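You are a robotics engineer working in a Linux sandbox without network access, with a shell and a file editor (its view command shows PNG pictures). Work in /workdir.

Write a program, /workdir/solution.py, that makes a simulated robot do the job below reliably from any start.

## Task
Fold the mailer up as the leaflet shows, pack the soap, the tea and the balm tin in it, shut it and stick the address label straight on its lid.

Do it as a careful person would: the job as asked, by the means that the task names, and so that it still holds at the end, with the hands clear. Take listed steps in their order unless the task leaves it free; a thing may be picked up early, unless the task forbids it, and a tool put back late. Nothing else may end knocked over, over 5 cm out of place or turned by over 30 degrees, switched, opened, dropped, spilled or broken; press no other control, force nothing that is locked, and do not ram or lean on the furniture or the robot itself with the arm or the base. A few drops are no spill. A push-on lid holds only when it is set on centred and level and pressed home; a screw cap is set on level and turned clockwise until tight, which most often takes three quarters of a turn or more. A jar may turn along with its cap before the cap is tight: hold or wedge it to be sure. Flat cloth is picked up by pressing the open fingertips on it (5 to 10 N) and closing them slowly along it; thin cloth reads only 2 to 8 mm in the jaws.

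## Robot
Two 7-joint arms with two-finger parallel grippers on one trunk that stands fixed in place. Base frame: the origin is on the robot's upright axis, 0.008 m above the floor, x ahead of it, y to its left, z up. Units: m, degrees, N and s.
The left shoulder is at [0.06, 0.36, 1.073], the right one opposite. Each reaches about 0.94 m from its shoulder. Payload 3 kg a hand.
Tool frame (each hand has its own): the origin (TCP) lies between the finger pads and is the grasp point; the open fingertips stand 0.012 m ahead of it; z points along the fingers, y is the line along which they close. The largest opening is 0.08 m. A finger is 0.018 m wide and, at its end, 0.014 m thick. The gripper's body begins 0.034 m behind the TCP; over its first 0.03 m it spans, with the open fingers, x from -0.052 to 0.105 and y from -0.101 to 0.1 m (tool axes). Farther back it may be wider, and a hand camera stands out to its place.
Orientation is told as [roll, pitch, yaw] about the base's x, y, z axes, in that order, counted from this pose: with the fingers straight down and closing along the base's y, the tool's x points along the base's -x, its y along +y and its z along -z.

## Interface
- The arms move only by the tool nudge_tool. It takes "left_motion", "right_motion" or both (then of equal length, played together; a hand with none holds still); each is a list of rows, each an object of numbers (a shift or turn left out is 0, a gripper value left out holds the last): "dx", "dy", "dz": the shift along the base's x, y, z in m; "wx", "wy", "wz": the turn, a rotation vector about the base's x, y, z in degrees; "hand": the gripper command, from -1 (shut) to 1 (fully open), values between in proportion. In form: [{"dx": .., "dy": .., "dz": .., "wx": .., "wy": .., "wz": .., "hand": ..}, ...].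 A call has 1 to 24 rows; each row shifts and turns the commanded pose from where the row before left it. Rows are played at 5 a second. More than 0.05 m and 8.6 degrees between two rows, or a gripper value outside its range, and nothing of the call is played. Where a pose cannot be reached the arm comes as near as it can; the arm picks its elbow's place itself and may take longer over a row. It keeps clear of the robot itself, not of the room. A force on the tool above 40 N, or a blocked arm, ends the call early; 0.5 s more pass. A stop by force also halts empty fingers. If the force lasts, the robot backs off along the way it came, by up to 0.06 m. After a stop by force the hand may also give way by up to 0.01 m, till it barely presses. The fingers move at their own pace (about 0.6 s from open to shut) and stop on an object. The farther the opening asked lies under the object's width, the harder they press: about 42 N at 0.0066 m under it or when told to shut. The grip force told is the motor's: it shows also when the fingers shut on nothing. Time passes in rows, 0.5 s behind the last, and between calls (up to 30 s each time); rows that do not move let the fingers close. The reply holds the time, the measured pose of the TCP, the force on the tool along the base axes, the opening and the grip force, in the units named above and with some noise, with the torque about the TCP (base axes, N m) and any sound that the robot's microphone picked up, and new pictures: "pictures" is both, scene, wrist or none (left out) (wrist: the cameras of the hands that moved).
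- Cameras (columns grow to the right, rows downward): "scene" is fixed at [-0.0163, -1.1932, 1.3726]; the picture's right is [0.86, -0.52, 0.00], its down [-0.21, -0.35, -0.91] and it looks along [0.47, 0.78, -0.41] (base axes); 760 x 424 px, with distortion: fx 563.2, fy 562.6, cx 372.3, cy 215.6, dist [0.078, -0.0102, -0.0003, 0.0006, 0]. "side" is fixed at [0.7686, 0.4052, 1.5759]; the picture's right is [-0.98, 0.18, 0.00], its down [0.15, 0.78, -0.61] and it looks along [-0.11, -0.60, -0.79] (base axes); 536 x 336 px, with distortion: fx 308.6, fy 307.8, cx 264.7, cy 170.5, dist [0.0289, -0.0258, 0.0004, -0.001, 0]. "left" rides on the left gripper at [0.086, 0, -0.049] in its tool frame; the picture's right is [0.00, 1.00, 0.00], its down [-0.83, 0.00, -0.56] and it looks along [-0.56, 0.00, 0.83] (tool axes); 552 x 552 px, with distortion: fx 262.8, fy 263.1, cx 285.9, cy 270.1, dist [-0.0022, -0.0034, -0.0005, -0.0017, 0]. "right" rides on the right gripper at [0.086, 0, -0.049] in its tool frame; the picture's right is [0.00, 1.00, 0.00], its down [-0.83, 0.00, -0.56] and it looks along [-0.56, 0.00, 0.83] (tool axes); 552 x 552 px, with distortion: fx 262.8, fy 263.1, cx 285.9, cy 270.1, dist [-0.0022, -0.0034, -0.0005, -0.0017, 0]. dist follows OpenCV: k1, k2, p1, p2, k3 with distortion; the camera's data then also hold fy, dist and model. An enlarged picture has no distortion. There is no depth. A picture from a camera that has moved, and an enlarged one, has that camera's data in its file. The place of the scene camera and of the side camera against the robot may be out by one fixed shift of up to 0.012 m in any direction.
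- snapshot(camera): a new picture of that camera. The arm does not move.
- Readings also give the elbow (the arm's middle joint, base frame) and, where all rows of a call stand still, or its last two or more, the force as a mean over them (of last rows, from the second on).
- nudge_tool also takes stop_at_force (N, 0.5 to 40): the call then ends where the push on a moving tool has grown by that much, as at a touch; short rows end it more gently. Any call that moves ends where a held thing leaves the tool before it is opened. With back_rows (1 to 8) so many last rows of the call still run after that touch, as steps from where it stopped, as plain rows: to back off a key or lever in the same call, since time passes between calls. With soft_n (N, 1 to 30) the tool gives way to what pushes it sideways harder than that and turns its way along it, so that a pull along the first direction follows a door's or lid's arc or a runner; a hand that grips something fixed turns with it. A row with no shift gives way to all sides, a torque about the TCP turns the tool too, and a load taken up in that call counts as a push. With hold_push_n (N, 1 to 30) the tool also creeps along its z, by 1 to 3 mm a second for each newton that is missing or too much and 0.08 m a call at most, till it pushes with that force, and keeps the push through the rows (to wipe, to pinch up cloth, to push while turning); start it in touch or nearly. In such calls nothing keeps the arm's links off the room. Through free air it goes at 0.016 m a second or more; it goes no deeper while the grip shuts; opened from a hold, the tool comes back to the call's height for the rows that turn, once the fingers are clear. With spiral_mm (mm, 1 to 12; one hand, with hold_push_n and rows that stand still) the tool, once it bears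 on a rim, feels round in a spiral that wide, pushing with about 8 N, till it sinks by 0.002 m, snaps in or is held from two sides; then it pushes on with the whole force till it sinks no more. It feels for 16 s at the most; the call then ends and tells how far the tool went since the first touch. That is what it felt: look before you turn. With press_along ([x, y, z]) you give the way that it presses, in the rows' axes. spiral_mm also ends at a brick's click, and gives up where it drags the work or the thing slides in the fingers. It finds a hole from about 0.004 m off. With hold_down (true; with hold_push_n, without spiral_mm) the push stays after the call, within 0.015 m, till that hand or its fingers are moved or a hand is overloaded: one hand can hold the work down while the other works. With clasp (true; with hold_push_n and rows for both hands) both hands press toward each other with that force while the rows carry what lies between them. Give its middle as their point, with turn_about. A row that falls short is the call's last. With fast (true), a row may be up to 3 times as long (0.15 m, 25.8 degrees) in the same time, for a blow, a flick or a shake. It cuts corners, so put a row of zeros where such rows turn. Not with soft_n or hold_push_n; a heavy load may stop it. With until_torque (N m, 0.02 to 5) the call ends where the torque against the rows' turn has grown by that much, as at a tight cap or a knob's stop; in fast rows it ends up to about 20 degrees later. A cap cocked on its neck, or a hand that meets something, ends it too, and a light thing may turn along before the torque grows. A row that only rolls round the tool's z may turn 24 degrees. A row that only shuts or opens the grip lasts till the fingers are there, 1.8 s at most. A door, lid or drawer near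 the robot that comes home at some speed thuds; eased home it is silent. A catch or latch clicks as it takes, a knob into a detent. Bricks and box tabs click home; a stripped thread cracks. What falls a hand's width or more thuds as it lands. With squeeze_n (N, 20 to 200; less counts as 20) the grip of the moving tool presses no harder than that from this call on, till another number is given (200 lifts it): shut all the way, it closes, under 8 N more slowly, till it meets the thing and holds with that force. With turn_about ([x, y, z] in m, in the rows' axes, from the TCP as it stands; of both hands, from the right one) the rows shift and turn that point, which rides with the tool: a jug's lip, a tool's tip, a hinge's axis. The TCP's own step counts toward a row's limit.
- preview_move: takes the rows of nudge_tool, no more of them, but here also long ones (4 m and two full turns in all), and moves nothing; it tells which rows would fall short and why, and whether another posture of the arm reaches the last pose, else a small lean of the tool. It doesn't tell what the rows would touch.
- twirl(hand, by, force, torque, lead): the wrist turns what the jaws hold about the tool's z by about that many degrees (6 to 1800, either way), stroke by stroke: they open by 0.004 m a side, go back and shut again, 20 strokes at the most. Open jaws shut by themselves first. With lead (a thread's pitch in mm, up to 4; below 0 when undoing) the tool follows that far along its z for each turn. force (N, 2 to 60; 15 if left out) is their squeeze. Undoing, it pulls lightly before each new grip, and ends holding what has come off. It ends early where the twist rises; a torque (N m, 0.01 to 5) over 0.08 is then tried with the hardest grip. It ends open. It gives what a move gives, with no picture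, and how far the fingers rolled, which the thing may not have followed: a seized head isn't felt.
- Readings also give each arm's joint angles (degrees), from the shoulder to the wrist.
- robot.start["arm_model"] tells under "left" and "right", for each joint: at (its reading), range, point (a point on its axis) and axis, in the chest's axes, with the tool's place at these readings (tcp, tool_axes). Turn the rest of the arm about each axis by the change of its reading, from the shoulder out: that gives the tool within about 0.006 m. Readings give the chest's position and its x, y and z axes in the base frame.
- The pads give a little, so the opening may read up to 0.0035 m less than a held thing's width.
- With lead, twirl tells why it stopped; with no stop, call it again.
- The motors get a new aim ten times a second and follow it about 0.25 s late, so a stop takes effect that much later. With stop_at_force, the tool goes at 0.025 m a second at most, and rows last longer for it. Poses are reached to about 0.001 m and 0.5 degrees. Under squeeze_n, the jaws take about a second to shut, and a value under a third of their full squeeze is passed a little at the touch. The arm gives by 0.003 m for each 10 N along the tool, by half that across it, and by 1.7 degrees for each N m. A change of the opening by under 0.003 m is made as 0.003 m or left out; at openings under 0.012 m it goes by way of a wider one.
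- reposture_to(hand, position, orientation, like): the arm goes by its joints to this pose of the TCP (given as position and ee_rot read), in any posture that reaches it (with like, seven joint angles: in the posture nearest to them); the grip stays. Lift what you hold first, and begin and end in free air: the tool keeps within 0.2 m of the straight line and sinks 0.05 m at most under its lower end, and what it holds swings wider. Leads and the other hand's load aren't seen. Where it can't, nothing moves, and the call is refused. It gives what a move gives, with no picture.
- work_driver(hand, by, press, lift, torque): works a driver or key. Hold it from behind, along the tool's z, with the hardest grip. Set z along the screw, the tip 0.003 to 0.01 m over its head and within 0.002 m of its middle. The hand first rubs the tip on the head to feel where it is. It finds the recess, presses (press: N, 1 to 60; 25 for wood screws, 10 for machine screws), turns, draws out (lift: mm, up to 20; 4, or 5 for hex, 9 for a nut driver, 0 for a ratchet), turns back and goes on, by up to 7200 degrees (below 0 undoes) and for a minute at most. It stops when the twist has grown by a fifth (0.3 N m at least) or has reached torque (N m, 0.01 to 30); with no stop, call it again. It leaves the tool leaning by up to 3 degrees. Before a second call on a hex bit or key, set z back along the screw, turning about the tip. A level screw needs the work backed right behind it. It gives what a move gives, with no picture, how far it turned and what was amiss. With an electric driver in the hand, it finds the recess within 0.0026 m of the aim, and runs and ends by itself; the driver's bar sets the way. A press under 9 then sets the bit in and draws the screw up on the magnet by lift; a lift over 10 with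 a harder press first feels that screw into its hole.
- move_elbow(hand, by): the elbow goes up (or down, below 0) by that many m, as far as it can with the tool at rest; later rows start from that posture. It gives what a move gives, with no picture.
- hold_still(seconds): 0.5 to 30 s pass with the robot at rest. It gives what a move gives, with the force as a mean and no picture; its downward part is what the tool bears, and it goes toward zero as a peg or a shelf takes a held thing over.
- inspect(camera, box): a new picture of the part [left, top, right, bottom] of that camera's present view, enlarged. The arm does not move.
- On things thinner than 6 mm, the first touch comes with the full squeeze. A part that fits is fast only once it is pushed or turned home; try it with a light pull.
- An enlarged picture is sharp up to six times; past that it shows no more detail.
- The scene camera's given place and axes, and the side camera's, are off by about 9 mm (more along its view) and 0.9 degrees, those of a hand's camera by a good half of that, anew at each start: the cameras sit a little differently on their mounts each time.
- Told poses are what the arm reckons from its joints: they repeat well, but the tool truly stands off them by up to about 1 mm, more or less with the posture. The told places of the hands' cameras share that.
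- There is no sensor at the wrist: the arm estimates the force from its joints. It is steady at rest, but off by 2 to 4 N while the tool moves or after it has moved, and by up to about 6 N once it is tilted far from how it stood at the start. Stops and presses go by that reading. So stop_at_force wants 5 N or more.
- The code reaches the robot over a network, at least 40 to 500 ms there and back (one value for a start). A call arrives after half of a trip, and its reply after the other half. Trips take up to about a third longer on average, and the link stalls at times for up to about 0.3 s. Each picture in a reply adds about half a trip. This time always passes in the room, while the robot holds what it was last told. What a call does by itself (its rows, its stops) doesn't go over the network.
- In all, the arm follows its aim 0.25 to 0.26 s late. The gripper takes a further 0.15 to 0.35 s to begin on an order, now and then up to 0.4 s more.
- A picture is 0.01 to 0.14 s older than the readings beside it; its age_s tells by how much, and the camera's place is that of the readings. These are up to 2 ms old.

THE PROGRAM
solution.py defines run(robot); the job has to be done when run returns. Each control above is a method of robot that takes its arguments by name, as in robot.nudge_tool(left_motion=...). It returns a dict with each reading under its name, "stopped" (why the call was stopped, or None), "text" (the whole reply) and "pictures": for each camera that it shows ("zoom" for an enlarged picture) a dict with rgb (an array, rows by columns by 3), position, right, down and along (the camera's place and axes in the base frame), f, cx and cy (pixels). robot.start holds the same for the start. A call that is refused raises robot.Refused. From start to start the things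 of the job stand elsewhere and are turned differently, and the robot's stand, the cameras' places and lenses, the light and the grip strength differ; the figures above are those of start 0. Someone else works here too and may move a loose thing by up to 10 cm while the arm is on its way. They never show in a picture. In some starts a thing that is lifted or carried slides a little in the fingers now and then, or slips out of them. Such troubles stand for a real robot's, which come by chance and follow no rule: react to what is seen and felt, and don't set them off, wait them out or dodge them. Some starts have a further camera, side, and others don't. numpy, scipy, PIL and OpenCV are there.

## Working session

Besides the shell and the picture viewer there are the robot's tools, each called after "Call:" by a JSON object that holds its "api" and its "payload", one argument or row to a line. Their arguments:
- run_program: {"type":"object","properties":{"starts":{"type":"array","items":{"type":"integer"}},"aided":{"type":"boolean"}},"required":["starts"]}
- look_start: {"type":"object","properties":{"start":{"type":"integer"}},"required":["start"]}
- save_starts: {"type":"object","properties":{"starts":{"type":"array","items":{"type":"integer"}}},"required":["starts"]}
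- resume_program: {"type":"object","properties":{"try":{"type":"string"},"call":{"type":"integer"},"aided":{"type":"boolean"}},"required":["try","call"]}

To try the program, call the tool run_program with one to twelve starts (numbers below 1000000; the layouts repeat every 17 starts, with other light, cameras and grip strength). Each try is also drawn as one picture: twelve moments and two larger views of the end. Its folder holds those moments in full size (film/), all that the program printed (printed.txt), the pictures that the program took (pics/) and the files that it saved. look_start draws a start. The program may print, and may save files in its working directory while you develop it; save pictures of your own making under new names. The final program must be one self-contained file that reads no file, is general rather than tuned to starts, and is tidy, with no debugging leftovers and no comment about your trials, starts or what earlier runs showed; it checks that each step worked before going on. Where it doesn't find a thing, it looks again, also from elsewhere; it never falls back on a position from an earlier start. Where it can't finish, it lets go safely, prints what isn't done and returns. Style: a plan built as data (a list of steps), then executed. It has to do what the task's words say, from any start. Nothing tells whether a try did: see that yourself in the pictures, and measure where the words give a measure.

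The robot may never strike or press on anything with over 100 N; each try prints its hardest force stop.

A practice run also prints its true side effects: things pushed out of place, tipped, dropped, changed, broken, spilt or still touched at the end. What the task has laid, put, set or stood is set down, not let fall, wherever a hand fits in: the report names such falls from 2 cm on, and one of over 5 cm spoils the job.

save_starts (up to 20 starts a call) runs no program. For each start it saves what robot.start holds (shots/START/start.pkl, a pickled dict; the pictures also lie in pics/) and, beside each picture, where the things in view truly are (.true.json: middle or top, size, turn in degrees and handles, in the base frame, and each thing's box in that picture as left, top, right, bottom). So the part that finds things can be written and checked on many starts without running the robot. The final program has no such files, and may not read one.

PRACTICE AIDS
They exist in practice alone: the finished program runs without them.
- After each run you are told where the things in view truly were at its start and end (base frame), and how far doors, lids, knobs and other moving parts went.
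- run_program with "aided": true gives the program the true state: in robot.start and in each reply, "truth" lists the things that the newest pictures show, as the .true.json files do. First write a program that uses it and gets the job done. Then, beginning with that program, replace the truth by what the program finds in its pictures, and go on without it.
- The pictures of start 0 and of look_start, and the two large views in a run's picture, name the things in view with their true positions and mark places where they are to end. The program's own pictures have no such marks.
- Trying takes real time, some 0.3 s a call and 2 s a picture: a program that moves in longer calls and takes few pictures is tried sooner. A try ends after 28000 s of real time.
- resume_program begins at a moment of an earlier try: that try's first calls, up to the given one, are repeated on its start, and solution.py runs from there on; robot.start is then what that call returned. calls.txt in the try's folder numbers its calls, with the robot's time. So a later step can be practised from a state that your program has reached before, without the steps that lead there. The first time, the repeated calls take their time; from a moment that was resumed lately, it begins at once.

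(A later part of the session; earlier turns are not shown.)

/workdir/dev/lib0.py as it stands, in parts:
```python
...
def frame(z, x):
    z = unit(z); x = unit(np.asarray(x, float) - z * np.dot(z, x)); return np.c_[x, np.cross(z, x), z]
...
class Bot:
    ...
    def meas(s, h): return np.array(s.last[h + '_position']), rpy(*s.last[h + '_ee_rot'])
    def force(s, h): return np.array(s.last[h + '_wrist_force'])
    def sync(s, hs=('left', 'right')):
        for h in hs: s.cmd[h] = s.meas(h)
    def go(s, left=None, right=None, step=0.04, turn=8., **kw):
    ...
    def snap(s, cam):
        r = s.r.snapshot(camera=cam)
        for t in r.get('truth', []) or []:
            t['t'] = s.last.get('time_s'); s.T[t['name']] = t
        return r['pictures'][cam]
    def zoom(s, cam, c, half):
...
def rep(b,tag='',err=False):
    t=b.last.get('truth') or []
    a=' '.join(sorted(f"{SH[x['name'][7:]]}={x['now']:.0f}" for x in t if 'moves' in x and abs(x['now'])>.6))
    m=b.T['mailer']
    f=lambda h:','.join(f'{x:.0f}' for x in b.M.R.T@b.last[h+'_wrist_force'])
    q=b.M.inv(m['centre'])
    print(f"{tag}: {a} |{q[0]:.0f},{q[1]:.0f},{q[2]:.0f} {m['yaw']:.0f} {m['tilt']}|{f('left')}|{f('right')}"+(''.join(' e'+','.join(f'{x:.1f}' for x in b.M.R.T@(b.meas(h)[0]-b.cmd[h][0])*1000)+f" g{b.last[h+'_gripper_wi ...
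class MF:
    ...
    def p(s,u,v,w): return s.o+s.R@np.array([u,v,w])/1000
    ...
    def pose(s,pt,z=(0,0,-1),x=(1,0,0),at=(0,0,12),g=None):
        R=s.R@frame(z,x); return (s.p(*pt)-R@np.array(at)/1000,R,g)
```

View /tmp/m.png

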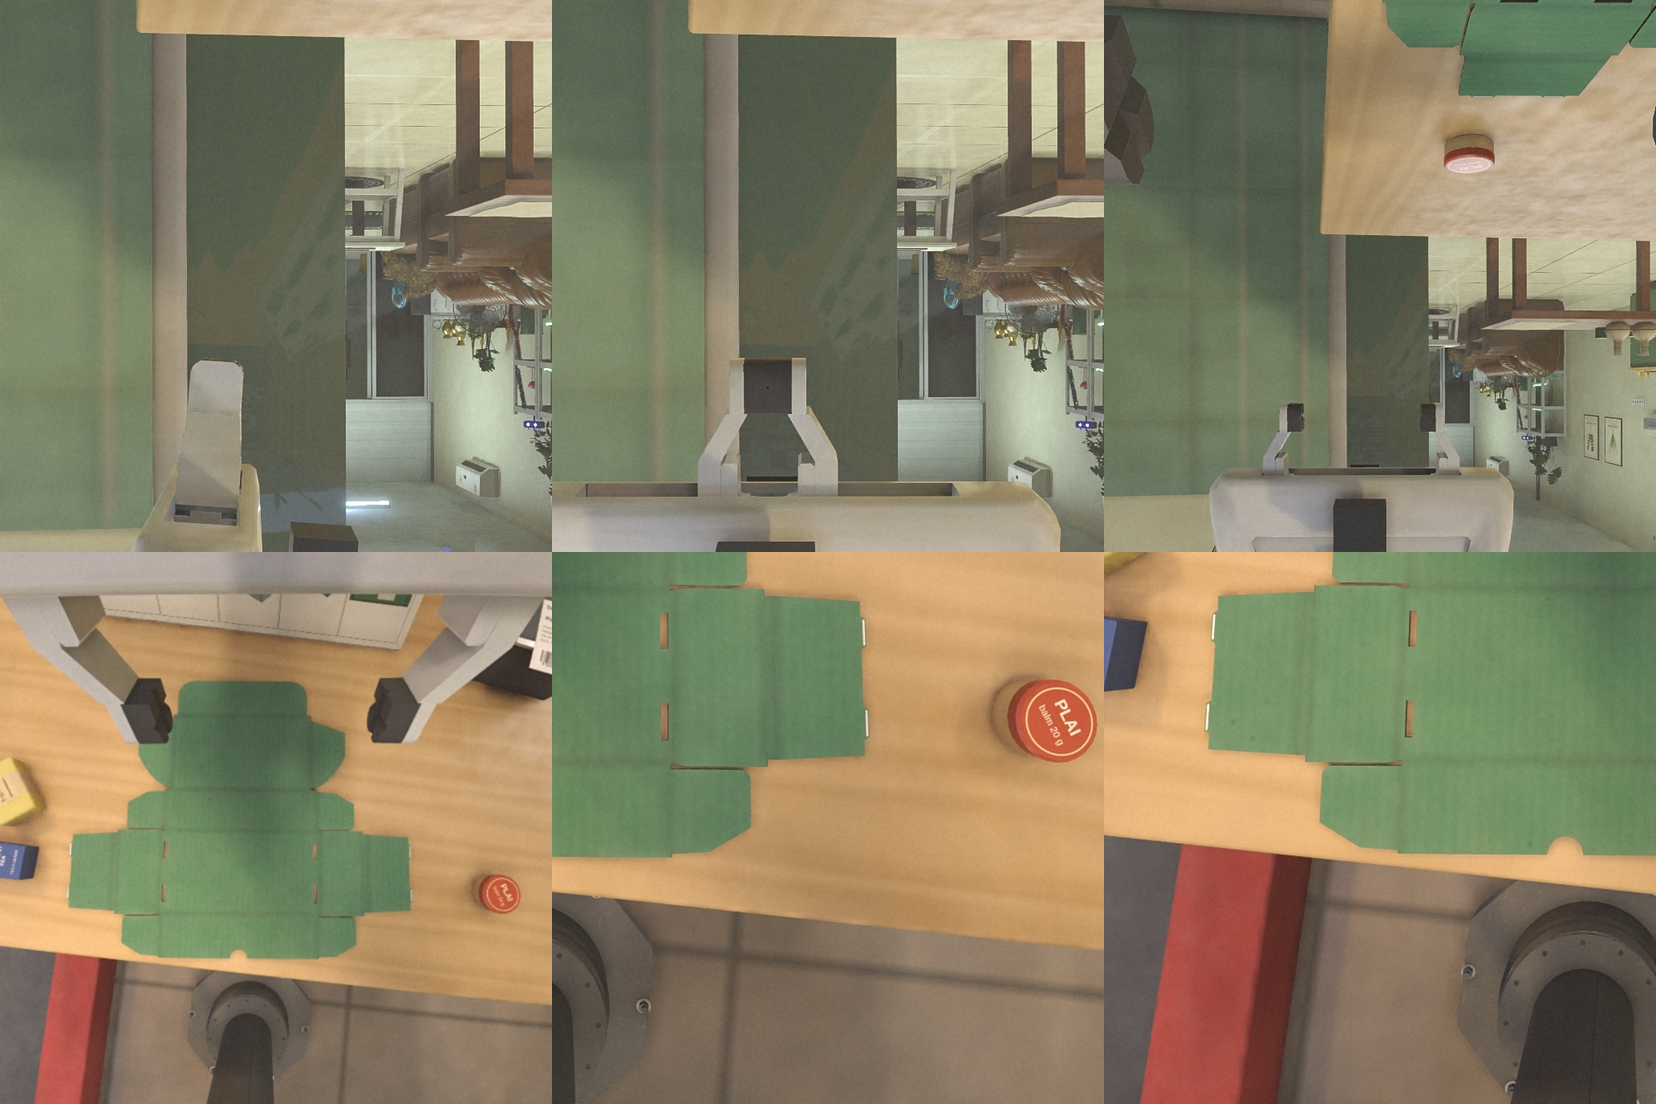

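```bash
cd /workdir; cat >> dev/lib0.py <<'EOF'
SHOTS=[]
def shot(b,tag='',c=(0,0,40),half=.2,cam='scene'):
    im=b.zoom(cam,b.M.p(*c),half)['rgb'] if cam in('scene','side') else b.snap(cam)['rgb']
    k=min(400/im.shape[1],260/im.shape[0]); im=cv2.resize(np.ascontiguousarray(im),None,fx=k,fy=k,interpolation=cv2.INTER_AREA)
    o=np.zeros((260,400,3),np.uint8); o[:im.shape[0],:im.shape[1]]=im[:260,:400]
    cv2.putText(o,str(tag),(3,14),0,.5,(255,255,0),1); SHOTS.append(o)
    S=SHOTS+[o*0]*(-len(SHOTS)%3)
    cv2.imwrite('sheet.png',np.vstack([np.hstack(S[i:i+3]) for i in range(0,len(S),3)])[...,::-1])
def cs(a): return np.cos(np.radians(a))
def sn(a): return np.sin(np.radians(a))
EOF
cat dev/lib0.py - > solution.py <<'EOF'
def run(robot):
    b=Bot(robot); M=b.M=MF([.606,-.031],-90.7,.7463)
    L=lambda *p,**k:M.pose(p,x=(-1,0,0),z=(.5,0,-1),at=(8,0,12),**k)
    def P(ui,w,g): return M.pose((ui+g/2,0,w),x=(0,-1,0),at=(0,0,12.3),g=g/1000)
    b.go(left=L(-65,0,150,g=0.06),right=P(240,150,20))
    b.go(left=L(-65,0,8),right=P(240,8,20))
    b.go(left=L(-65,0,-3),right=P(236,0,20),step=.002)
    b.go(right=P(228,0,20),step=.003); rep(b,'in')
    arc=lambda a,r,d,g:P(103.3+r*cs(a)+1.5*sn(a)+14,max(0,1.5+r*sn(a)-d),g)
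    b.go(right=[arc(a,111,min(12,1.5+a*.25),20) for a in range(3,46,3)]); rep(b,45); shot(b,45,(80,0,50))
    b.go(right=[arc(a,112,12,50) for a in range(50,91,5)]); rep(b,90); shot(b,90,(80,0,50))
    for ps in (30,60,90):
        b.go(right=[P(103.3-(46+a/9)*sn(a)+1.5*cs(a)+14,56.5+(46+a/9)*cs(a)+1.5*sn(a),50) for a in range(ps-20,ps+1,10)]); rep(b,f'ps{ps}')
    shot(b,'ps90',(80,0,50))
    for w in (48,38,28,20):
        b.go(right=P(62,w,50),step=.004); rep(b,f'w{w}')
    shot(b,'down',(80,0,50))
    for g in (43,36,30,24,18,12,6):
        b.go(right=[P(105-g if g>9 else 97,20,g)]*3,step=.004); rep(b,f'g{g}')
    print(b.last['right_gripper_width']); shot(b,'pinch',(80,0,50))
    b.go(right=[P(80,20,40)]*3); b.go(right=P(80,120,40)); shot(b,'end',(80,0,50)); rep(b,'end')
EOF
```

```text
(no output)
```

Call:
{"api": "run_program", "payload": {
  "starts": [1],
  "aided": true
}}

```text
start 1: the program ran to its end; ended at 39 s after 28 calls; force stops 0; side effects: order box is still touched; picture: runs/023_start1/film.png
truly, at the start (base frame, m): mailer middle [0.606, -0.031, 0.748], turned -91.0 degrees; soap middle [0.709, 0.263, 0.757], turned -150.0 degrees; mailer inside top [0.61, -0.031, 0.749], turned -91.0 degrees; tea middle [0.624, 0.271, 0.757], turned -8.0 degrees; balm tin middle [0.58, -0.352, 0.757], turned -156.0 degrees; address label middle [0.864, -0.393, 0.821], turned -107.0 degrees; mailer right inner wall middle [0.604, -0.223, 0.748], turned to 0.0 degrees (shut 90.0, open 0.0); mailer right wall top middle [0.604, -0.193, 0.748], turned to 0.0 degrees (shut 90.0, open 0.0); mailer right outer wall middle [0.605, -0.162, 0.748], turned to -0.0 degrees (shut 90.0, open 0.0); mailer right front ear middle [0.526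, -0.153, 0.748], turned to -0.0 degrees (shut 90.0, open 0.0); mailer left inner wall middle [0.608, 0.161, 0.748], turned to 0.0 degrees (shut 90.0, open 0.0); mailer left wall top middle [0.608, 0.131, 0.748], turned to 0.0 degrees (shut 90.0, open 0.0); mailer right back ear middle [0.683, -0.155, 0.748], turned to 0.0 degrees (shut 90.0, open 0.0); mailer left back ear middle [0.686, 0.091, 0.748], turned to 0.0 degrees (shut 90.0, open 0.0); mailer left outer wall middle [0.608, 0.1, 0.748], turned to -0.0 degrees (shut 90.0, open 0.0); mailer left lid wing middle [0.767, 0.079, 0.748], turned to 0.0 degrees (shut 90.0, open 0.0)
truly, at the end (base frame, m): mailer middle [0.607, -0.03, 0.748], turned -91.0 degrees; soap middle [0.709, 0.263, 0.757], turned -150.0 degrees; mailer inside top [0.611, -0.03, 0.749], turned -91.0 degrees; tea middle [0.624, 0.271, 0.757], turned -8.0 degrees; balm tin middle [0.58, -0.352, 0.757], turned -156.0 degrees; address label middle [0.864, -0.393, 0.821], turned -107.0 degrees; mailer left outer wall middle [0.609, 0.101, 0.748], turned to 0.0 degrees (shut 90.0, open 0.0); mailer left back ear middle [0.687, 0.092, 0.748], turned to 0.0 degrees (shut 90.0, open 0.0); mailer left wall top middle [0.609, 0.132, 0.748], turned to -0.0 degrees (shut 90.0, open 0.0); mailer left front ear middle [0.53, 0.094, 0.748], turned to 0.0 degrees (shut 90.0, open 0.0); mailer front wall middle [0.527, -0.029, 0.748], turned to 0.0 degrees (shut 90.0, open 0.0); mailer back wall middle [0.687, -0.031, 0.748], turned to -0.0 degrees (shut 90.0, open 0.0); mailer left inner wall middle [0.609, 0.162, 0.748], turned to -0.0 degrees (shut 90.0, open 0.0); mailer right outer wall middle [0.606, -0.161, 0.748], turned to 0.0 degrees (shut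 90.0, open 0.0); mailer right wall top middle [0.605, -0.192, 0.748], turned to 6.7 degrees (shut 90.0, open 0.0); mailer right front ear middle [0.527, -0.152, 0.748], turned to 0.0 degrees (shut 90.0, open 0.0)
truly, parts that move: mailer right inner wall turns from 90 (shut) to 0 (open) degrees: 0 at the start, -1.6 to 0 on the way, -1.6 at the end; mailer right wall top turns from 90 (shut) to 0 (open) degrees: 0 at the start, 0 to 6.7 on the way, 6.7 at the end; mailer right outer wall turns from 90 (shut) to 0 (open) degrees: -0 at the start, -0 to -0 on the way, 0 at the end; mailer right front ear turns from 90 (shut) to 0 (open) degrees: -0 at the start, -0 to -0 on the way, 0 at the end; mailer left inner wall turns from 90 (shut) to 0 (open) degrees: 0 at the start, 0 to 0 on the way, -0 at the end; mailer left wall top turns from 90 (shut) to 0 (open) degrees: 0 at the start, 0 to 0 on the way, -0 at the end; mailer right back ear turns from 90 (shut) to 0 (open) degrees: 0 at the start, 0 to 0 on the way, 0 at the end; mailer left back ear turns from 90 (shut) to 0 (open) degrees: 0 at the start, 0 to 0 on the way, 0 at the end
in:  |-1,1,2 -91 0|-5,-3,13|7,-3,0
45: RI=-2 RT=7 |-1,1,2 -91 0|-2,-1,13|0,-2,-3
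90: RI=-2 RT=7 |-1,1,2 -91 0|-2,-1,13|2,-1,-2
ps30: RI=-2 RT=7 |-1,1,2 -91 0|-2,-1,13|1,-2,-2
ps60: RT=7 |-1,1,2 -91 0|-2,-1,13|-0,-1,-2
ps90: RT=7 |-1,1,2 -91 0|-2,-1,13|-1,-3,-2
w48: RT=7 |-1,1,2 -91 0|-2,-1,13|0,-3,-2
w38: RT=7 |-1,1,2 -91 0|-2,-1,12|-0,-2,-3
w28: RT=7 |-1,1,2 -91 0|-2,-1,13|-0,-1,-4
w20: RT=7 |-1,1,2 -91 0|-2,-1,13|0,-1,-4
g43: RT=7 |-1,1,2 -91 0|-2,-1,13|0,-2,-3
g36: RT=7 |-1,1,2 -91 0|-2,-1,12|-1,-2,-4
g30: RT=7 |-1,1,2 -91 0|-2,-1,12|-1,-1,-3
g24: RI=-2 RT=7 |-1,1,2 -91 0|-2,-1,12|-2,-1,-2
g18: RI=-2 RT=7 |-1,1,2 -91 0|-2,-1,12|-1,-0,-2
g12: RI=-2 RT=7 |-1,1,2 -91 0|-2,-1,12|-0,0,-1
g6: RI=-2 RT=7 |-1,1,2 -91 0|-2,-1,12|0,0,-2
0.0065
end: RT=7 |-1,1,2 -91 0|-2,1,10|-0,-1,-3
```

```bash
cd /workdir; cat dev/lib0.py - > solution.py <<'EOF'
def run(robot):
    b=Bot(robot); M=b.M=MF([.606,-.031],-90.7,.7463)
    L=lambda *p,**k:M.pose(p,x=(-1,0,0),z=(.5,0,-1),at=(8,0,12),**k)
    def P(ui,w,g): return M.pose((ui+g/2,0,w),x=(0,-1,0),at=(0,0,12.3),g=g/1000)
    def Q(s,w,be,g=70):  # inner-bottom corner of the outer finger
        R=frame((-sn(be),0,-cs(be)),(0,-1,0)); sg=np.sign(R[0,1])
        return M.pose((216.7+s,0,w),z=R[:,2],x=R[:,0],at=(0,sg*g/2,12.3),g=g/1000)
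    b.go(left=L(-65,0,150,g=0.06),right=Q(8,150,4))
    b.go(left=L(-65,0,8),right=Q(8,8,4))
    b.go(left=L(-65,0,-3),right=Q(8,.5,4),step=.002)
    for H in (8,20,70):
        b.go(right=[Q(6,.5,4),Q(-3.5,.5,4)],step=.004); rep(b,'in')
        hs=[h for h in (2,5,8,12,16,20,30,40,50,60,70) if h<=H]
        b.go(right=[Q(-3.5-h*h/150,.5+h,min(25,4+1.2*h)) for h in hs]); rep(b,H); shot(b,H,(150,0,30),.12)
        b.go(right=[Q(6,.5+H*.5,4)]); rep(b,'off')
    b.go(right=[Q(6,100,4),P(240,100,30),P(240,10,30)])
    arc=lambda a,r,d,g:P(103.3+r*cs(a)+1.5*sn(a)+14,max(0,1.5+r*sn(a)-d),g)
    b.go(right=[arc(a,110,16,50) for a in range(15,91,5)]); rep(b,90); shot(b,90,(80,0,50))
    for ps in (30,60,90):
        b.go(right=[P(103.3-(42+a/9)*sn(a)+1.5*cs(a)+14,56.5+(42+a/9)*cs(a)+1.5*sn(a),50) for a in range(ps-20,ps+1,10)]); rep(b,f'ps{ps}')
    shot(b,'ps90',(80,0,50))
    for w in (48,38,28,20):
        b.go(right=P(64,w,50),step=.004); rep(b,f'w{w}')
    shot(b,'down',(80,0,50))
    for g in (41,32,24,18,12,6):
        b.go(right=[P(105-g if g>9 else 97,20,g)]*3,step=.004); rep(b,f'g{g}')
    print(b.last['right_gripper_width']); shot(b,'pinch',(80,0,50))
    b.go(right=[P(80,20,40)]*3); b.go(right=P(80,120,40)); shot(b,'end',(80,0,50)); rep(b,'end')
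EOF
```

```text
(no output)
```

Call:
{"api": "run_program", "payload": {
  "starts": [1],
  "aided": true
}}

```text
start 1: the program crashed; ended at 44 s after 29 calls; force stops 1, the hardest at 40 N; side effects: order box is still touched; order box right roll is still touched; order box right inner is still touched; picture: runs/024_start1/film.png
truly, at the start (base frame, m): mailer middle [0.606, -0.031, 0.748], turned -91.0 degrees; soap middle [0.709, 0.263, 0.757], turned -150.0 degrees; mailer inside top [0.61, -0.031, 0.749], turned -91.0 degrees; tea middle [0.624, 0.271, 0.757], turned -8.0 degrees; balm tin middle [0.58, -0.352, 0.757], turned -156.0 degrees; address label middle [0.864, -0.393, 0.821], turned -107.0 degrees; mailer right inner wall middle [0.604, -0.223, 0.748], turned to 0.0 degrees (shut 90.0, open 0.0); mailer right wall top middle [0.604, -0.193, 0.748], turned to 0.0 degrees (shut 90.0, open 0.0); mailer right outer wall middle [0.605, -0.162, 0.748], turned to -0.0 degrees (shut 90.0, open 0.0); mailer right front ear middle [0.526, -0.153, 0.748], turned to -0.0 degrees (shut 90.0, open 0.0); mailer left inner wall middle [0.608, 0.161, 0.748], turned to 0.0 degrees (shut 90.0, open 0.0); mailer left wall top middle [0.608, 0.131, 0.748], turned to 0.0 degrees (shut 90.0, open 0.0); mailer right back ear middle [0.683, -0.155, 0.748], turned to 0.0 degrees (shut 90.0, open 0.0); mailer left back ear middle [0.686, 0.091, 0.748], turned to 0.0 degrees (shut 90.0, open 0.0); mailer left outer wall middle [0.608, 0.1, 0.748], turned to -0.0 degrees (shut 90.0, open 0.0); mailer left lid wing middle [0.767, 0.079, 0.748], turned to 0.0 degrees (shut 90.0, open 0.0)
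truly, at the end (base frame, m): mailer middle [0.609, -0.032, 0.748], turned -91.0 degrees; soap middle [0.709, 0.263, 0.757], turned -150.0 degrees; mailer inside top [0.613, -0.032, 0.749], turned -91.0 degrees; tea middle [0.624, 0.271, 0.757], turned -8.0 degrees; balm tin middle [0.58, -0.352, 0.757], turned -156.0 degrees; address label middle [0.864, -0.393, 0.821], turned -107.0 degrees; mailer right wall top middle [0.608, -0.088, 0.782], turned to 30.7 degrees (shut 90.0, open 0.0); mailer right outer wall middle [0.608, -0.113, 0.765], turned to 141.5 degrees (shut 90.0, open 0.0); mailer right inner wall middle [0.609, -0.058, 0.786], turned to 1.8 degrees (shut 90.0, open 0.0); mailer left outer wall middle [0.61, 0.099, 0.748], turned to 0.6 degrees (shut 90.0, open 0.0); mailer left front ear middle [0.532, 0.092, 0.748], turned to 0.6 degrees (shut 90.0, open 0.0); mailer left wall top middle [0.611, 0.13, 0.748], turned to -0.0 degrees (shut 90.0, open 0.0); mailer left back ear middle [0.689, 0.09, 0.748], turned to 0.3 degrees (shut 90.0, open 0.0); mailer right back ear middle [0.686, -0.155, 0.748], turned to 0.2 degrees (shut 90.0, open 0.0); mailer right front ear middle [0.529, -0.154, 0.748], turned to 0.2 degrees (shut 90.0, open 0.0); mailer front wall middle [0.529, -0.031, 0.748], turned to 0.0 degrees (shut 90.0, open 0.0)
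truly, parts that move: mailer right inner wall turns from 90 (shut) to 0 (open) degrees: 0 at the start, 0 to 11.2 on the way, 1.8 at the end; mailer right wall top turns from 90 (shut) to 0 (open) degrees: 0 at the start, 0 to 39.2 on the way, 30.7 at the end; mailer right outer wall turns from 90 (shut) to 0 (open) degrees: -0 at the start, -0 to 142.6 on the way, 141.5 at the end; mailer right front ear turns from 90 (shut) to 0 (open) degrees: -0 at the start, -0 to 0.2 on the way, 0.2 at the end; mailer left inner wall turns from 90 (shut) to 0 (open) degrees: 0 at the start, 0 to 0 on the way, -0 at the end; mailer left wall top turns from 90 (shut) to 0 (open) degrees: 0 at the start, 0 to 0 on the way, -0 at the end; mailer right back ear turns from 90 (shut) to 0 (open) degrees: 0 at the start, 0 to 0.2 on the way, 0.2 at the end; mailer left back ear turns from 90 (shut) to 0 (open) degrees: 0 at the start, 0 to 0.3 on the way, 0.3 at the end
in:  |-1,-0,2 -91 0|-2,-2,13|8,-3,-0
8: RI=1 RO=2 RT=2 |-3,1,2 -91 0|-5,-3,14|2,-2,-2
off: RI=1 RO=1 RT=1 |-3,1,2 -91 0|-5,-3,15|-1,-1,-1
in: RI=1 RT=1 |-3,1,2 -91 0|-5,-2,13|4,-2,-0
20: RI=5 RO=7 RT=6 |-3,1,2 -91 0|-5,-2,14|3,-1,-3
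off: RI=1 RT=1 |-3,1,2 -91 0|-3,-3,14|1,-3,-3
in: RI=1 RT=1 |-3,1,2 -91 0|-2,-1,13|4,-3,-3
70: RI=11 RO=31 RT=12 |-4,1,2 -91 0|-4,-3,13|2,-3,-4
off: RI=1 RO=10 |-4,2,2 -91 0|-4,-2,13|-0,-2,-4
90: RI=11 RO=70 RT=30 |-4,2,2 -91 0|-3,-1,13|-0,-2,2
ps30: RI=6 RO=90 RT=22 |-4,2,2 -91 0|-3,-0,12|2,-1,-1
ps60: RI=5 RO=106 RT=21 |-4,2,2 -91 0|-3,-1,13|2,-1,-1
ps90: RI=4 RO=126 RT=19 |-4,2,2 -91 0|-3,-1,13|0,-2,1
w48: RI=3 RO=135 RT=17 |-4,2,2 -91 0|-3,-0,12|-0,-3,-1
w38: RI=2 RO=141 RT=19 |-4,2,2 -91 0|-3,-0,13|-3,-2,3
w28: RI=2 RO=142 RT=38 |-4,2,2 -91 0|-3,0,12|-4,-7,16
w20: RI=2 RO=142 RT=39 |-4,2,2 -91 0|-2,1,11|-3,-13,29
g41: LO=1 RI=2 RO=143 RT=39 |-3,2,2 -91 0|-1,1,12|0,-12,29
  >> stopped in row 1 (right hand): the force on the tool passed its limit at 40 N (the readings are from after the
Traceback (most recent call last):
  File "solution.py", line 116, in run
    b.go(right=[P(105-g if g>9 else 97,20,g)]*3,step=.004); rep(b,f'g{g}')
    ~~~~^^^^^^^^^^^^^^^^^^^^^^^^^^^^^^^^^^^^^^^^^^^^^^^^^^
  File "solution.py", line 48, in go
    if 'stop_at_force' not in kw: raise RuntimeError(r['stopped'][:150])
                                  ^^^^^^^^^^^^^^^^^^^^^^^^^^^^^^^^^^^^^^
RuntimeError: stopped in row 1 (right hand): the force on the tool passed its limit at 40 N (the readings are from after the stop); the commanded pose is now the me
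```

```bash
cd /workdir
cat dev/lib0.py - > solution.py <<'EOF'
def run(robot):
    b=Bot(robot); M=b.M=MF([.52,0],0,.80)
    def prev(**P):
        kw={}
        for h,ws in P.items():
            cur=b.cmd[h]; rows=[]
            for w in ws:
                d=w[0]-cur[0]; a=Rot.from_matrix(w[1]@cur[1].T).as_rotvec(degrees=True); cur=w
                rows.append(dict(zip(('dx','dy','dz','wx','wy','wz'),map(float,np.r_[d,a]))))
            kw[h+'_motion']=rows
        return robot.preview_move(**kw)
    first=True
    for name,tl,tr,xl,xr in [('camout',0,0,(0,1,0),(0,-1,0)),('camout',15,15,(0,1,0),(0,-1,0)),('camout',30,0,(0,1,0),(0,-1,0)),('camout',30,15,(0,1,0),(0,-1,0)),('camout',30,30,(0,1,0),(0,-1,0)),('camout',30,45,(0,1,0),(0,-1,0)),
        ('Rlong',30,0,(0,1,0),(-1,0,0)),('Rlong',30,25,(0,1,0),(-1,0,0)),('Rlong',15,15,(0,1,0),(-1,0,0)),('both long',25,25,(-1,0,0),(-1,0,0))]:
        A=lambda d:M.pose((0,d/2,0),z=(0,-sn(tl),-cs(tl)),x=xl,g=0); B=lambda d:M.pose((0,-d/2,0),z=(0,sn(tr),-cs(tr)),x=xr,g=0)
        b.go(left=A(400),right=B(400))
        ds=list(range(250,10,-10))
        r=prev(left=[A(d) for d in ds],right=[B(d) for d in ds])
        if first: print({k:v for k,v in r.items() if k not in('truth','text')}); first=False
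        import re
        print(name,tl,tr,r['text'][:130].replace('\n',' '))
    print(r['text'][:500])
EOF
```

```text
(no output)
```

Call:
{"api": "run_program", "payload": {
  "starts": [15],
  "aided": true
}}

```text
start 15: the program ran to its end; ended at 21 s after 20 calls; force stops 0; side effects: none; picture: runs/025_start15/film.png
truly, at the start (base frame, m): mailer middle [0.647, -0.155, 0.733], turned -1.0 degrees; soap middle [0.563, 0.153, 0.743], turned -77.0 degrees; mailer inside top [0.648, -0.151, 0.735], turned -1.0 degrees; tea middle [0.764, 0.209, 0.743], turned -60.0 degrees; balm tin middle [0.639, -0.331, 0.742], turned 17.0 degrees; address label middle [0.814, -0.453, 0.807], turned -118.0 degrees; mailer left front ear middle [0.524, -0.232, 0.733], turned to -0.0 degrees (shut 90.0, open 0.0); mailer left inner wall middle [0.455, -0.153, 0.733], turned to -0.0 degrees (shut 90.0, open 0.0); mailer left wall top middle [0.486, -0.153, 0.733], turned to -0.0 degrees (shut 90.0, open 0.0); mailer left outer wall middle [0.516, -0.153, 0.733], turned to -0.0 degrees (shut 90.0, open 0.0); mailer left lid wing middle [0.538, 0.005, 0.733], turned to 0.0 degrees (shut 90.0, open 0.0); mailer left back ear middle [0.526, -0.075, 0.733], turned to 0.0 degrees (shut 90.0, open 0.0); mailer front wall middle [0.646, -0.235, 0.733], turned to -0.0 degrees (shut 90.0, open 0.0); mailer tuck flap middle [0.651, 0.078, 0.733], turned to -0.0 degrees (shut 90.0, open 0.0); mailer lid middle [0.65, 0.003, 0.733], turned to -0.0 degrees (shut 90.0, open 0.0); mailer back wall middle [0.649, -0.075, 0.733], turned to -0.0 degrees (shut 90.0, open 0.0)
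truly, at the end (base frame, m): mailer middle [0.647, -0.155, 0.733], turned -1.0 degrees; soap middle [0.563, 0.153, 0.743], turned -77.0 degrees; mailer inside top [0.648, -0.151, 0.735], turned -1.0 degrees; tea middle [0.764, 0.209, 0.743], turned -60.0 degrees; balm tin middle [0.639, -0.331, 0.742], turned 17.0 degrees; address label middle [0.814, -0.453, 0.807], turned -118.0 degrees; mailer left front ear middle [0.524, -0.232, 0.733], turned to -0.0 degrees (shut 90.0, open 0.0); mailer left outer wall middle [0.516, -0.153, 0.733], turned to -0.0 degrees (shut 90.0, open 0.0); mailer left wall top middle [0.486, -0.153, 0.733], turned to -0.0 degrees (shut 90.0, open 0.0); mailer left inner wall middle [0.455, -0.153, 0.733], turned to -0.0 degrees (shut 90.0, open 0.0); mailer front wall middle [0.646, -0.235, 0.733], turned to -0.0 degrees (shut 90.0, open 0.0); mailer left back ear middle [0.526, -0.075, 0.733], turned to 0.0 degrees (shut 90.0, open 0.0); mailer tuck flap middle [0.651, 0.078, 0.733], turned to -0.0 degrees (shut 90.0, open 0.0); mailer back wall middle [0.649, -0.075, 0.733], turned to -0.0 degrees (shut 90.0, open 0.0); mailer left lid wing middle [0.538, 0.005, 0.733], turned to 0.0 degrees (shut 90.0, open 0.0); mailer lid middle [0.65, 0.003, 0.733], turned to -0.0 degrees (shut 90.0, open 0.0)
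truly, parts that move: mailer left front ear turns from 90 (shut) to 0 (open) degrees: -0 at the start, -0 to -0 on the way, -0 at the end; mailer left inner wall turns from 90 (shut) to 0 (open) degrees: -0 at the start, -0 to -0 on the way, -0 at the end; mailer left wall top turns from 90 (shut) to 0 (open) degrees: -0 at the start, -0 to -0 on the way, -0 at the end; mailer left outer wall turns from 90 (shut) to 0 (open) degrees: -0 at the start, -0 to -0 on the way, -0 at the end; mailer left lid wing turns from 90 (shut) to 0 (open) degrees: 0 at the start, 0 to 0 on the way, 0 at the end; mailer left back ear turns from 90 (shut) to 0 (open) degrees: 0 at the start, 0 to 0 on the way, 0 at the end; mailer front wall turns from 90 (shut) to 0 (open) degrees: -0 at the start, -0 to -0 on the way, -0 at the end; mailer tuck flap turns from 90 (shut) to 0 (open) degrees: -0 at the start, -0 to -0 on the way, -0 at the end
{'stopped': None, 'every row is in reach': '', 'pictures': {}}
camout 0 0 every row is in reach
camout 15 15 every row is in reach
camout 30 0 every row is in reach
camout 30 15 every row is in reach
camout 30 30 every row is in reach
camout 30 45 every row is in reach
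Rlong 30 0 every row is in reach
Rlong 30 25 every row is in reach
Rlong 15 15 every row is in reach
both long 25 25 every row is in reach
every row is in reach
```

```bash
cd /workdir; cat dev/lib0.py - > solution.py <<'EOF'
def run(robot):
    b=Bot(robot); M=b.M=MF([.52,0],0,.80)
    for name,tl,tr,xl,xr in [('camout',0,0,(0,1,0),(0,-1,0)),('camout',15,15,(0,1,0),(0,-1,0)),('camout',30,0,(0,1,0),(0,-1,0)),('camout',30,15,(0,1,0),(0,-1,0)),('camout',30,30,(0,1,0),(0,-1,0)),('camout',30,45,(0,1,0),(0,-1,0)),
        ('Rlong',30,0,(0,1,0),(-1,0,0)),('Rlong',30,25,(0,1,0),(-1,0,0)),('Rlong',15,15,(0,1,0),(-1,0,0)),('both long',25,25,(-1,0,0),(-1,0,0))]:
        A=lambda d:M.pose((0,d/2,0),z=(0,-sn(tl),-cs(tl)),x=xl,g=0); B=lambda d:M.pose((0,-d/2,0),z=(0,sn(tr),-cs(tr)),x=xr,g=0)
        b.go(left=A(400),right=B(400))
        for d in range(250,10,-6):
            try: r=b.go(left=A(d),right=B(d))
            except Exception as e: print('EX',str(e)[:80]); break
            e=np.linalg.norm(b.meas('left')[0]-b.cmd['left'][0])+np.linalg.norm(b.meas('right')[0]-b.cmd['right'][0])
            if e>.003 or 'meet' in r['text'] or abs(b.force('left')[1])>7: break
        print(name,tl,tr,'d',d,np.round(b.force('left')),np.round(b.force('right')))
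        b.sync(); b.go(left=A(400),right=B(400))
EOF
```

```text
(no output)
```

Call:
{"api": "run_program", "payload": {
  "starts": [15],
  "aided": true
}}

```text
start 15: the program ran to its end; ended at 169 s after 173 calls; force stops 0; side effects: none; picture: runs/026_start15/film.png
truly, at the start (base frame, m): mailer middle [0.647, -0.155, 0.733], turned -1.0 degrees; soap middle [0.563, 0.153, 0.743], turned -77.0 degrees; mailer inside top [0.648, -0.151, 0.735], turned -1.0 degrees; tea middle [0.764, 0.209, 0.743], turned -60.0 degrees; balm tin middle [0.639, -0.331, 0.742], turned 17.0 degrees; address label middle [0.814, -0.453, 0.807], turned -118.0 degrees; mailer left front ear middle [0.524, -0.232, 0.733], turned to -0.0 degrees (shut 90.0, open 0.0); mailer left inner wall middle [0.455, -0.153, 0.733], turned to -0.0 degrees (shut 90.0, open 0.0); mailer left wall top middle [0.486, -0.153, 0.733], turned to -0.0 degrees (shut 90.0, open 0.0); mailer left outer wall middle [0.516, -0.153, 0.733], turned to -0.0 degrees (shut 90.0, open 0.0); mailer left lid wing middle [0.538, 0.005, 0.733], turned to 0.0 degrees (shut 90.0, open 0.0); mailer left back ear middle [0.526, -0.075, 0.733], turned to 0.0 degrees (shut 90.0, open 0.0); mailer front wall middle [0.646, -0.235, 0.733], turned to -0.0 degrees (shut 90.0, open 0.0); mailer tuck flap middle [0.651, 0.078, 0.733], turned to -0.0 degrees (shut 90.0, open 0.0); mailer lid middle [0.65, 0.003, 0.733], turned to -0.0 degrees (shut 90.0, open 0.0); mailer back wall middle [0.649, -0.075, 0.733], turned to -0.0 degrees (shut 90.0, open 0.0)
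truly, at the end (base frame, m): mailer middle [0.647, -0.155, 0.733], turned -1.0 degrees; soap middle [0.563, 0.153, 0.743], turned -77.0 degrees; mailer inside top [0.648, -0.151, 0.735], turned -1.0 degrees; tea middle [0.764, 0.209, 0.743], turned -60.0 degrees; balm tin middle [0.639, -0.331, 0.742], turned 17.0 degrees; address label middle [0.814, -0.453, 0.807], turned -118.0 degrees; mailer left front ear middle [0.524, -0.232, 0.733], turned to -0.0 degrees (shut 90.0, open 0.0); mailer left outer wall middle [0.516, -0.153, 0.733], turned to -0.0 degrees (shut 90.0, open 0.0); mailer left wall top middle [0.486, -0.153, 0.733], turned to -0.0 degrees (shut 90.0, open 0.0); mailer left inner wall middle [0.455, -0.153, 0.733], turned to -0.0 degrees (shut 90.0, open 0.0); mailer front wall middle [0.646, -0.235, 0.733], turned to -0.0 degrees (shut 90.0, open 0.0); mailer left back ear middle [0.526, -0.075, 0.733], turned to 0.0 degrees (shut 90.0, open 0.0); mailer tuck flap middle [0.651, 0.078, 0.733], turned to -0.0 degrees (shut 90.0, open 0.0); mailer back wall middle [0.649, -0.075, 0.733], turned to -0.0 degrees (shut 90.0, open 0.0); mailer left lid wing middle [0.538, 0.005, 0.733], turned to 0.0 degrees (shut 90.0, open 0.0); mailer lid middle [0.65, 0.003, 0.733], turned to -0.0 degrees (shut 90.0, open 0.0)
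truly, parts that move: mailer left front ear turns from 90 (shut) to 0 (open) degrees: -0 at the start, -0 to -0 on the way, -0 at the end; mailer left inner wall turns from 90 (shut) to 0 (open) degrees: -0 at the start, -0 to -0 on the way, -0 at the end; mailer left wall top turns from 90 (shut) to 0 (open) degrees: -0 at the start, -0 to -0 on the way, -0 at the end; mailer left outer wall turns from 90 (shut) to 0 (open) degrees: -0 at the start, -0 to -0 on the way, -0 at the end; mailer left lid wing turns from 90 (shut) to 0 (open) degrees: 0 at the start, 0 to 0 on the way, 0 at the end; mailer left back ear turns from 90 (shut) to 0 (open) degrees: 0 at the start, 0 to 0 on the way, 0 at the end; mailer front wall turns from 90 (shut) to 0 (open) degrees: -0 at the start, -0 to -0 on the way, -0 at the end; mailer tuck flap turns from 90 (shut) to 0 (open) degrees: -0 at the start, -0 to -0 on the way, -0 at the end
camout 0 0 d 100 [ 1.  5. -0.] [-1. -6.  0.]
camout 15 15 d 250 [1. 1. 0.] [-0. -2. -0.]
camout 30 0 d 64 [2. 3. 1.] [ 0. -5.  1.]
camout 30 15 d 232 [3. 1. 0.] [ 0. -2. -0.]
camout 30 30 d 28 [1. 7. 3.] [-1. -6. -0.]
camout 30 45 d 250 [1. 3. 1.] [ 0. -1. -0.]
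Rlong 30 0 d 112 [1. 7. 2.] [ 0. -7. -0.]
Rlong 30 25 d 250 [0. 2. 0.] [-2. -0. -0.]
Rlong 15 15 d 106 [-0.  8.  2.] [-1. -9.  0.]
both long 25 25 d 250 [2. 1. 1.] [0. 0. 0.]
```

```bash
cd /workdir
ls runs/005_start1/pics runs/003_start1/pics | head -60 | grep png | tr '\n' ' '; python3 -c "
from PIL import Image
a=Image.open('runs/004_start1/pics/020_left.png'); b=Image.open('runs/004_start1/pics/023_left.png')
W=Image.new('RGB',(1500,600))
W.paste(a.crop((150,0,450,240)).resize((750,600),Image.LANCZOS),(0,0)); W.paste(Image.open('shots/1/pics/000_scene.png').crop((100,0,480,304)).resize((750,600),Image.LANCZOS),(750,0)); W.save('/tmp/m.png')"
```

```text
000_left.png 000_right.png 000_scene.png 000_side.png 000_left.png 000_right.png 000_scene.png 000_side.png 019_right.png 042_right.png 
```

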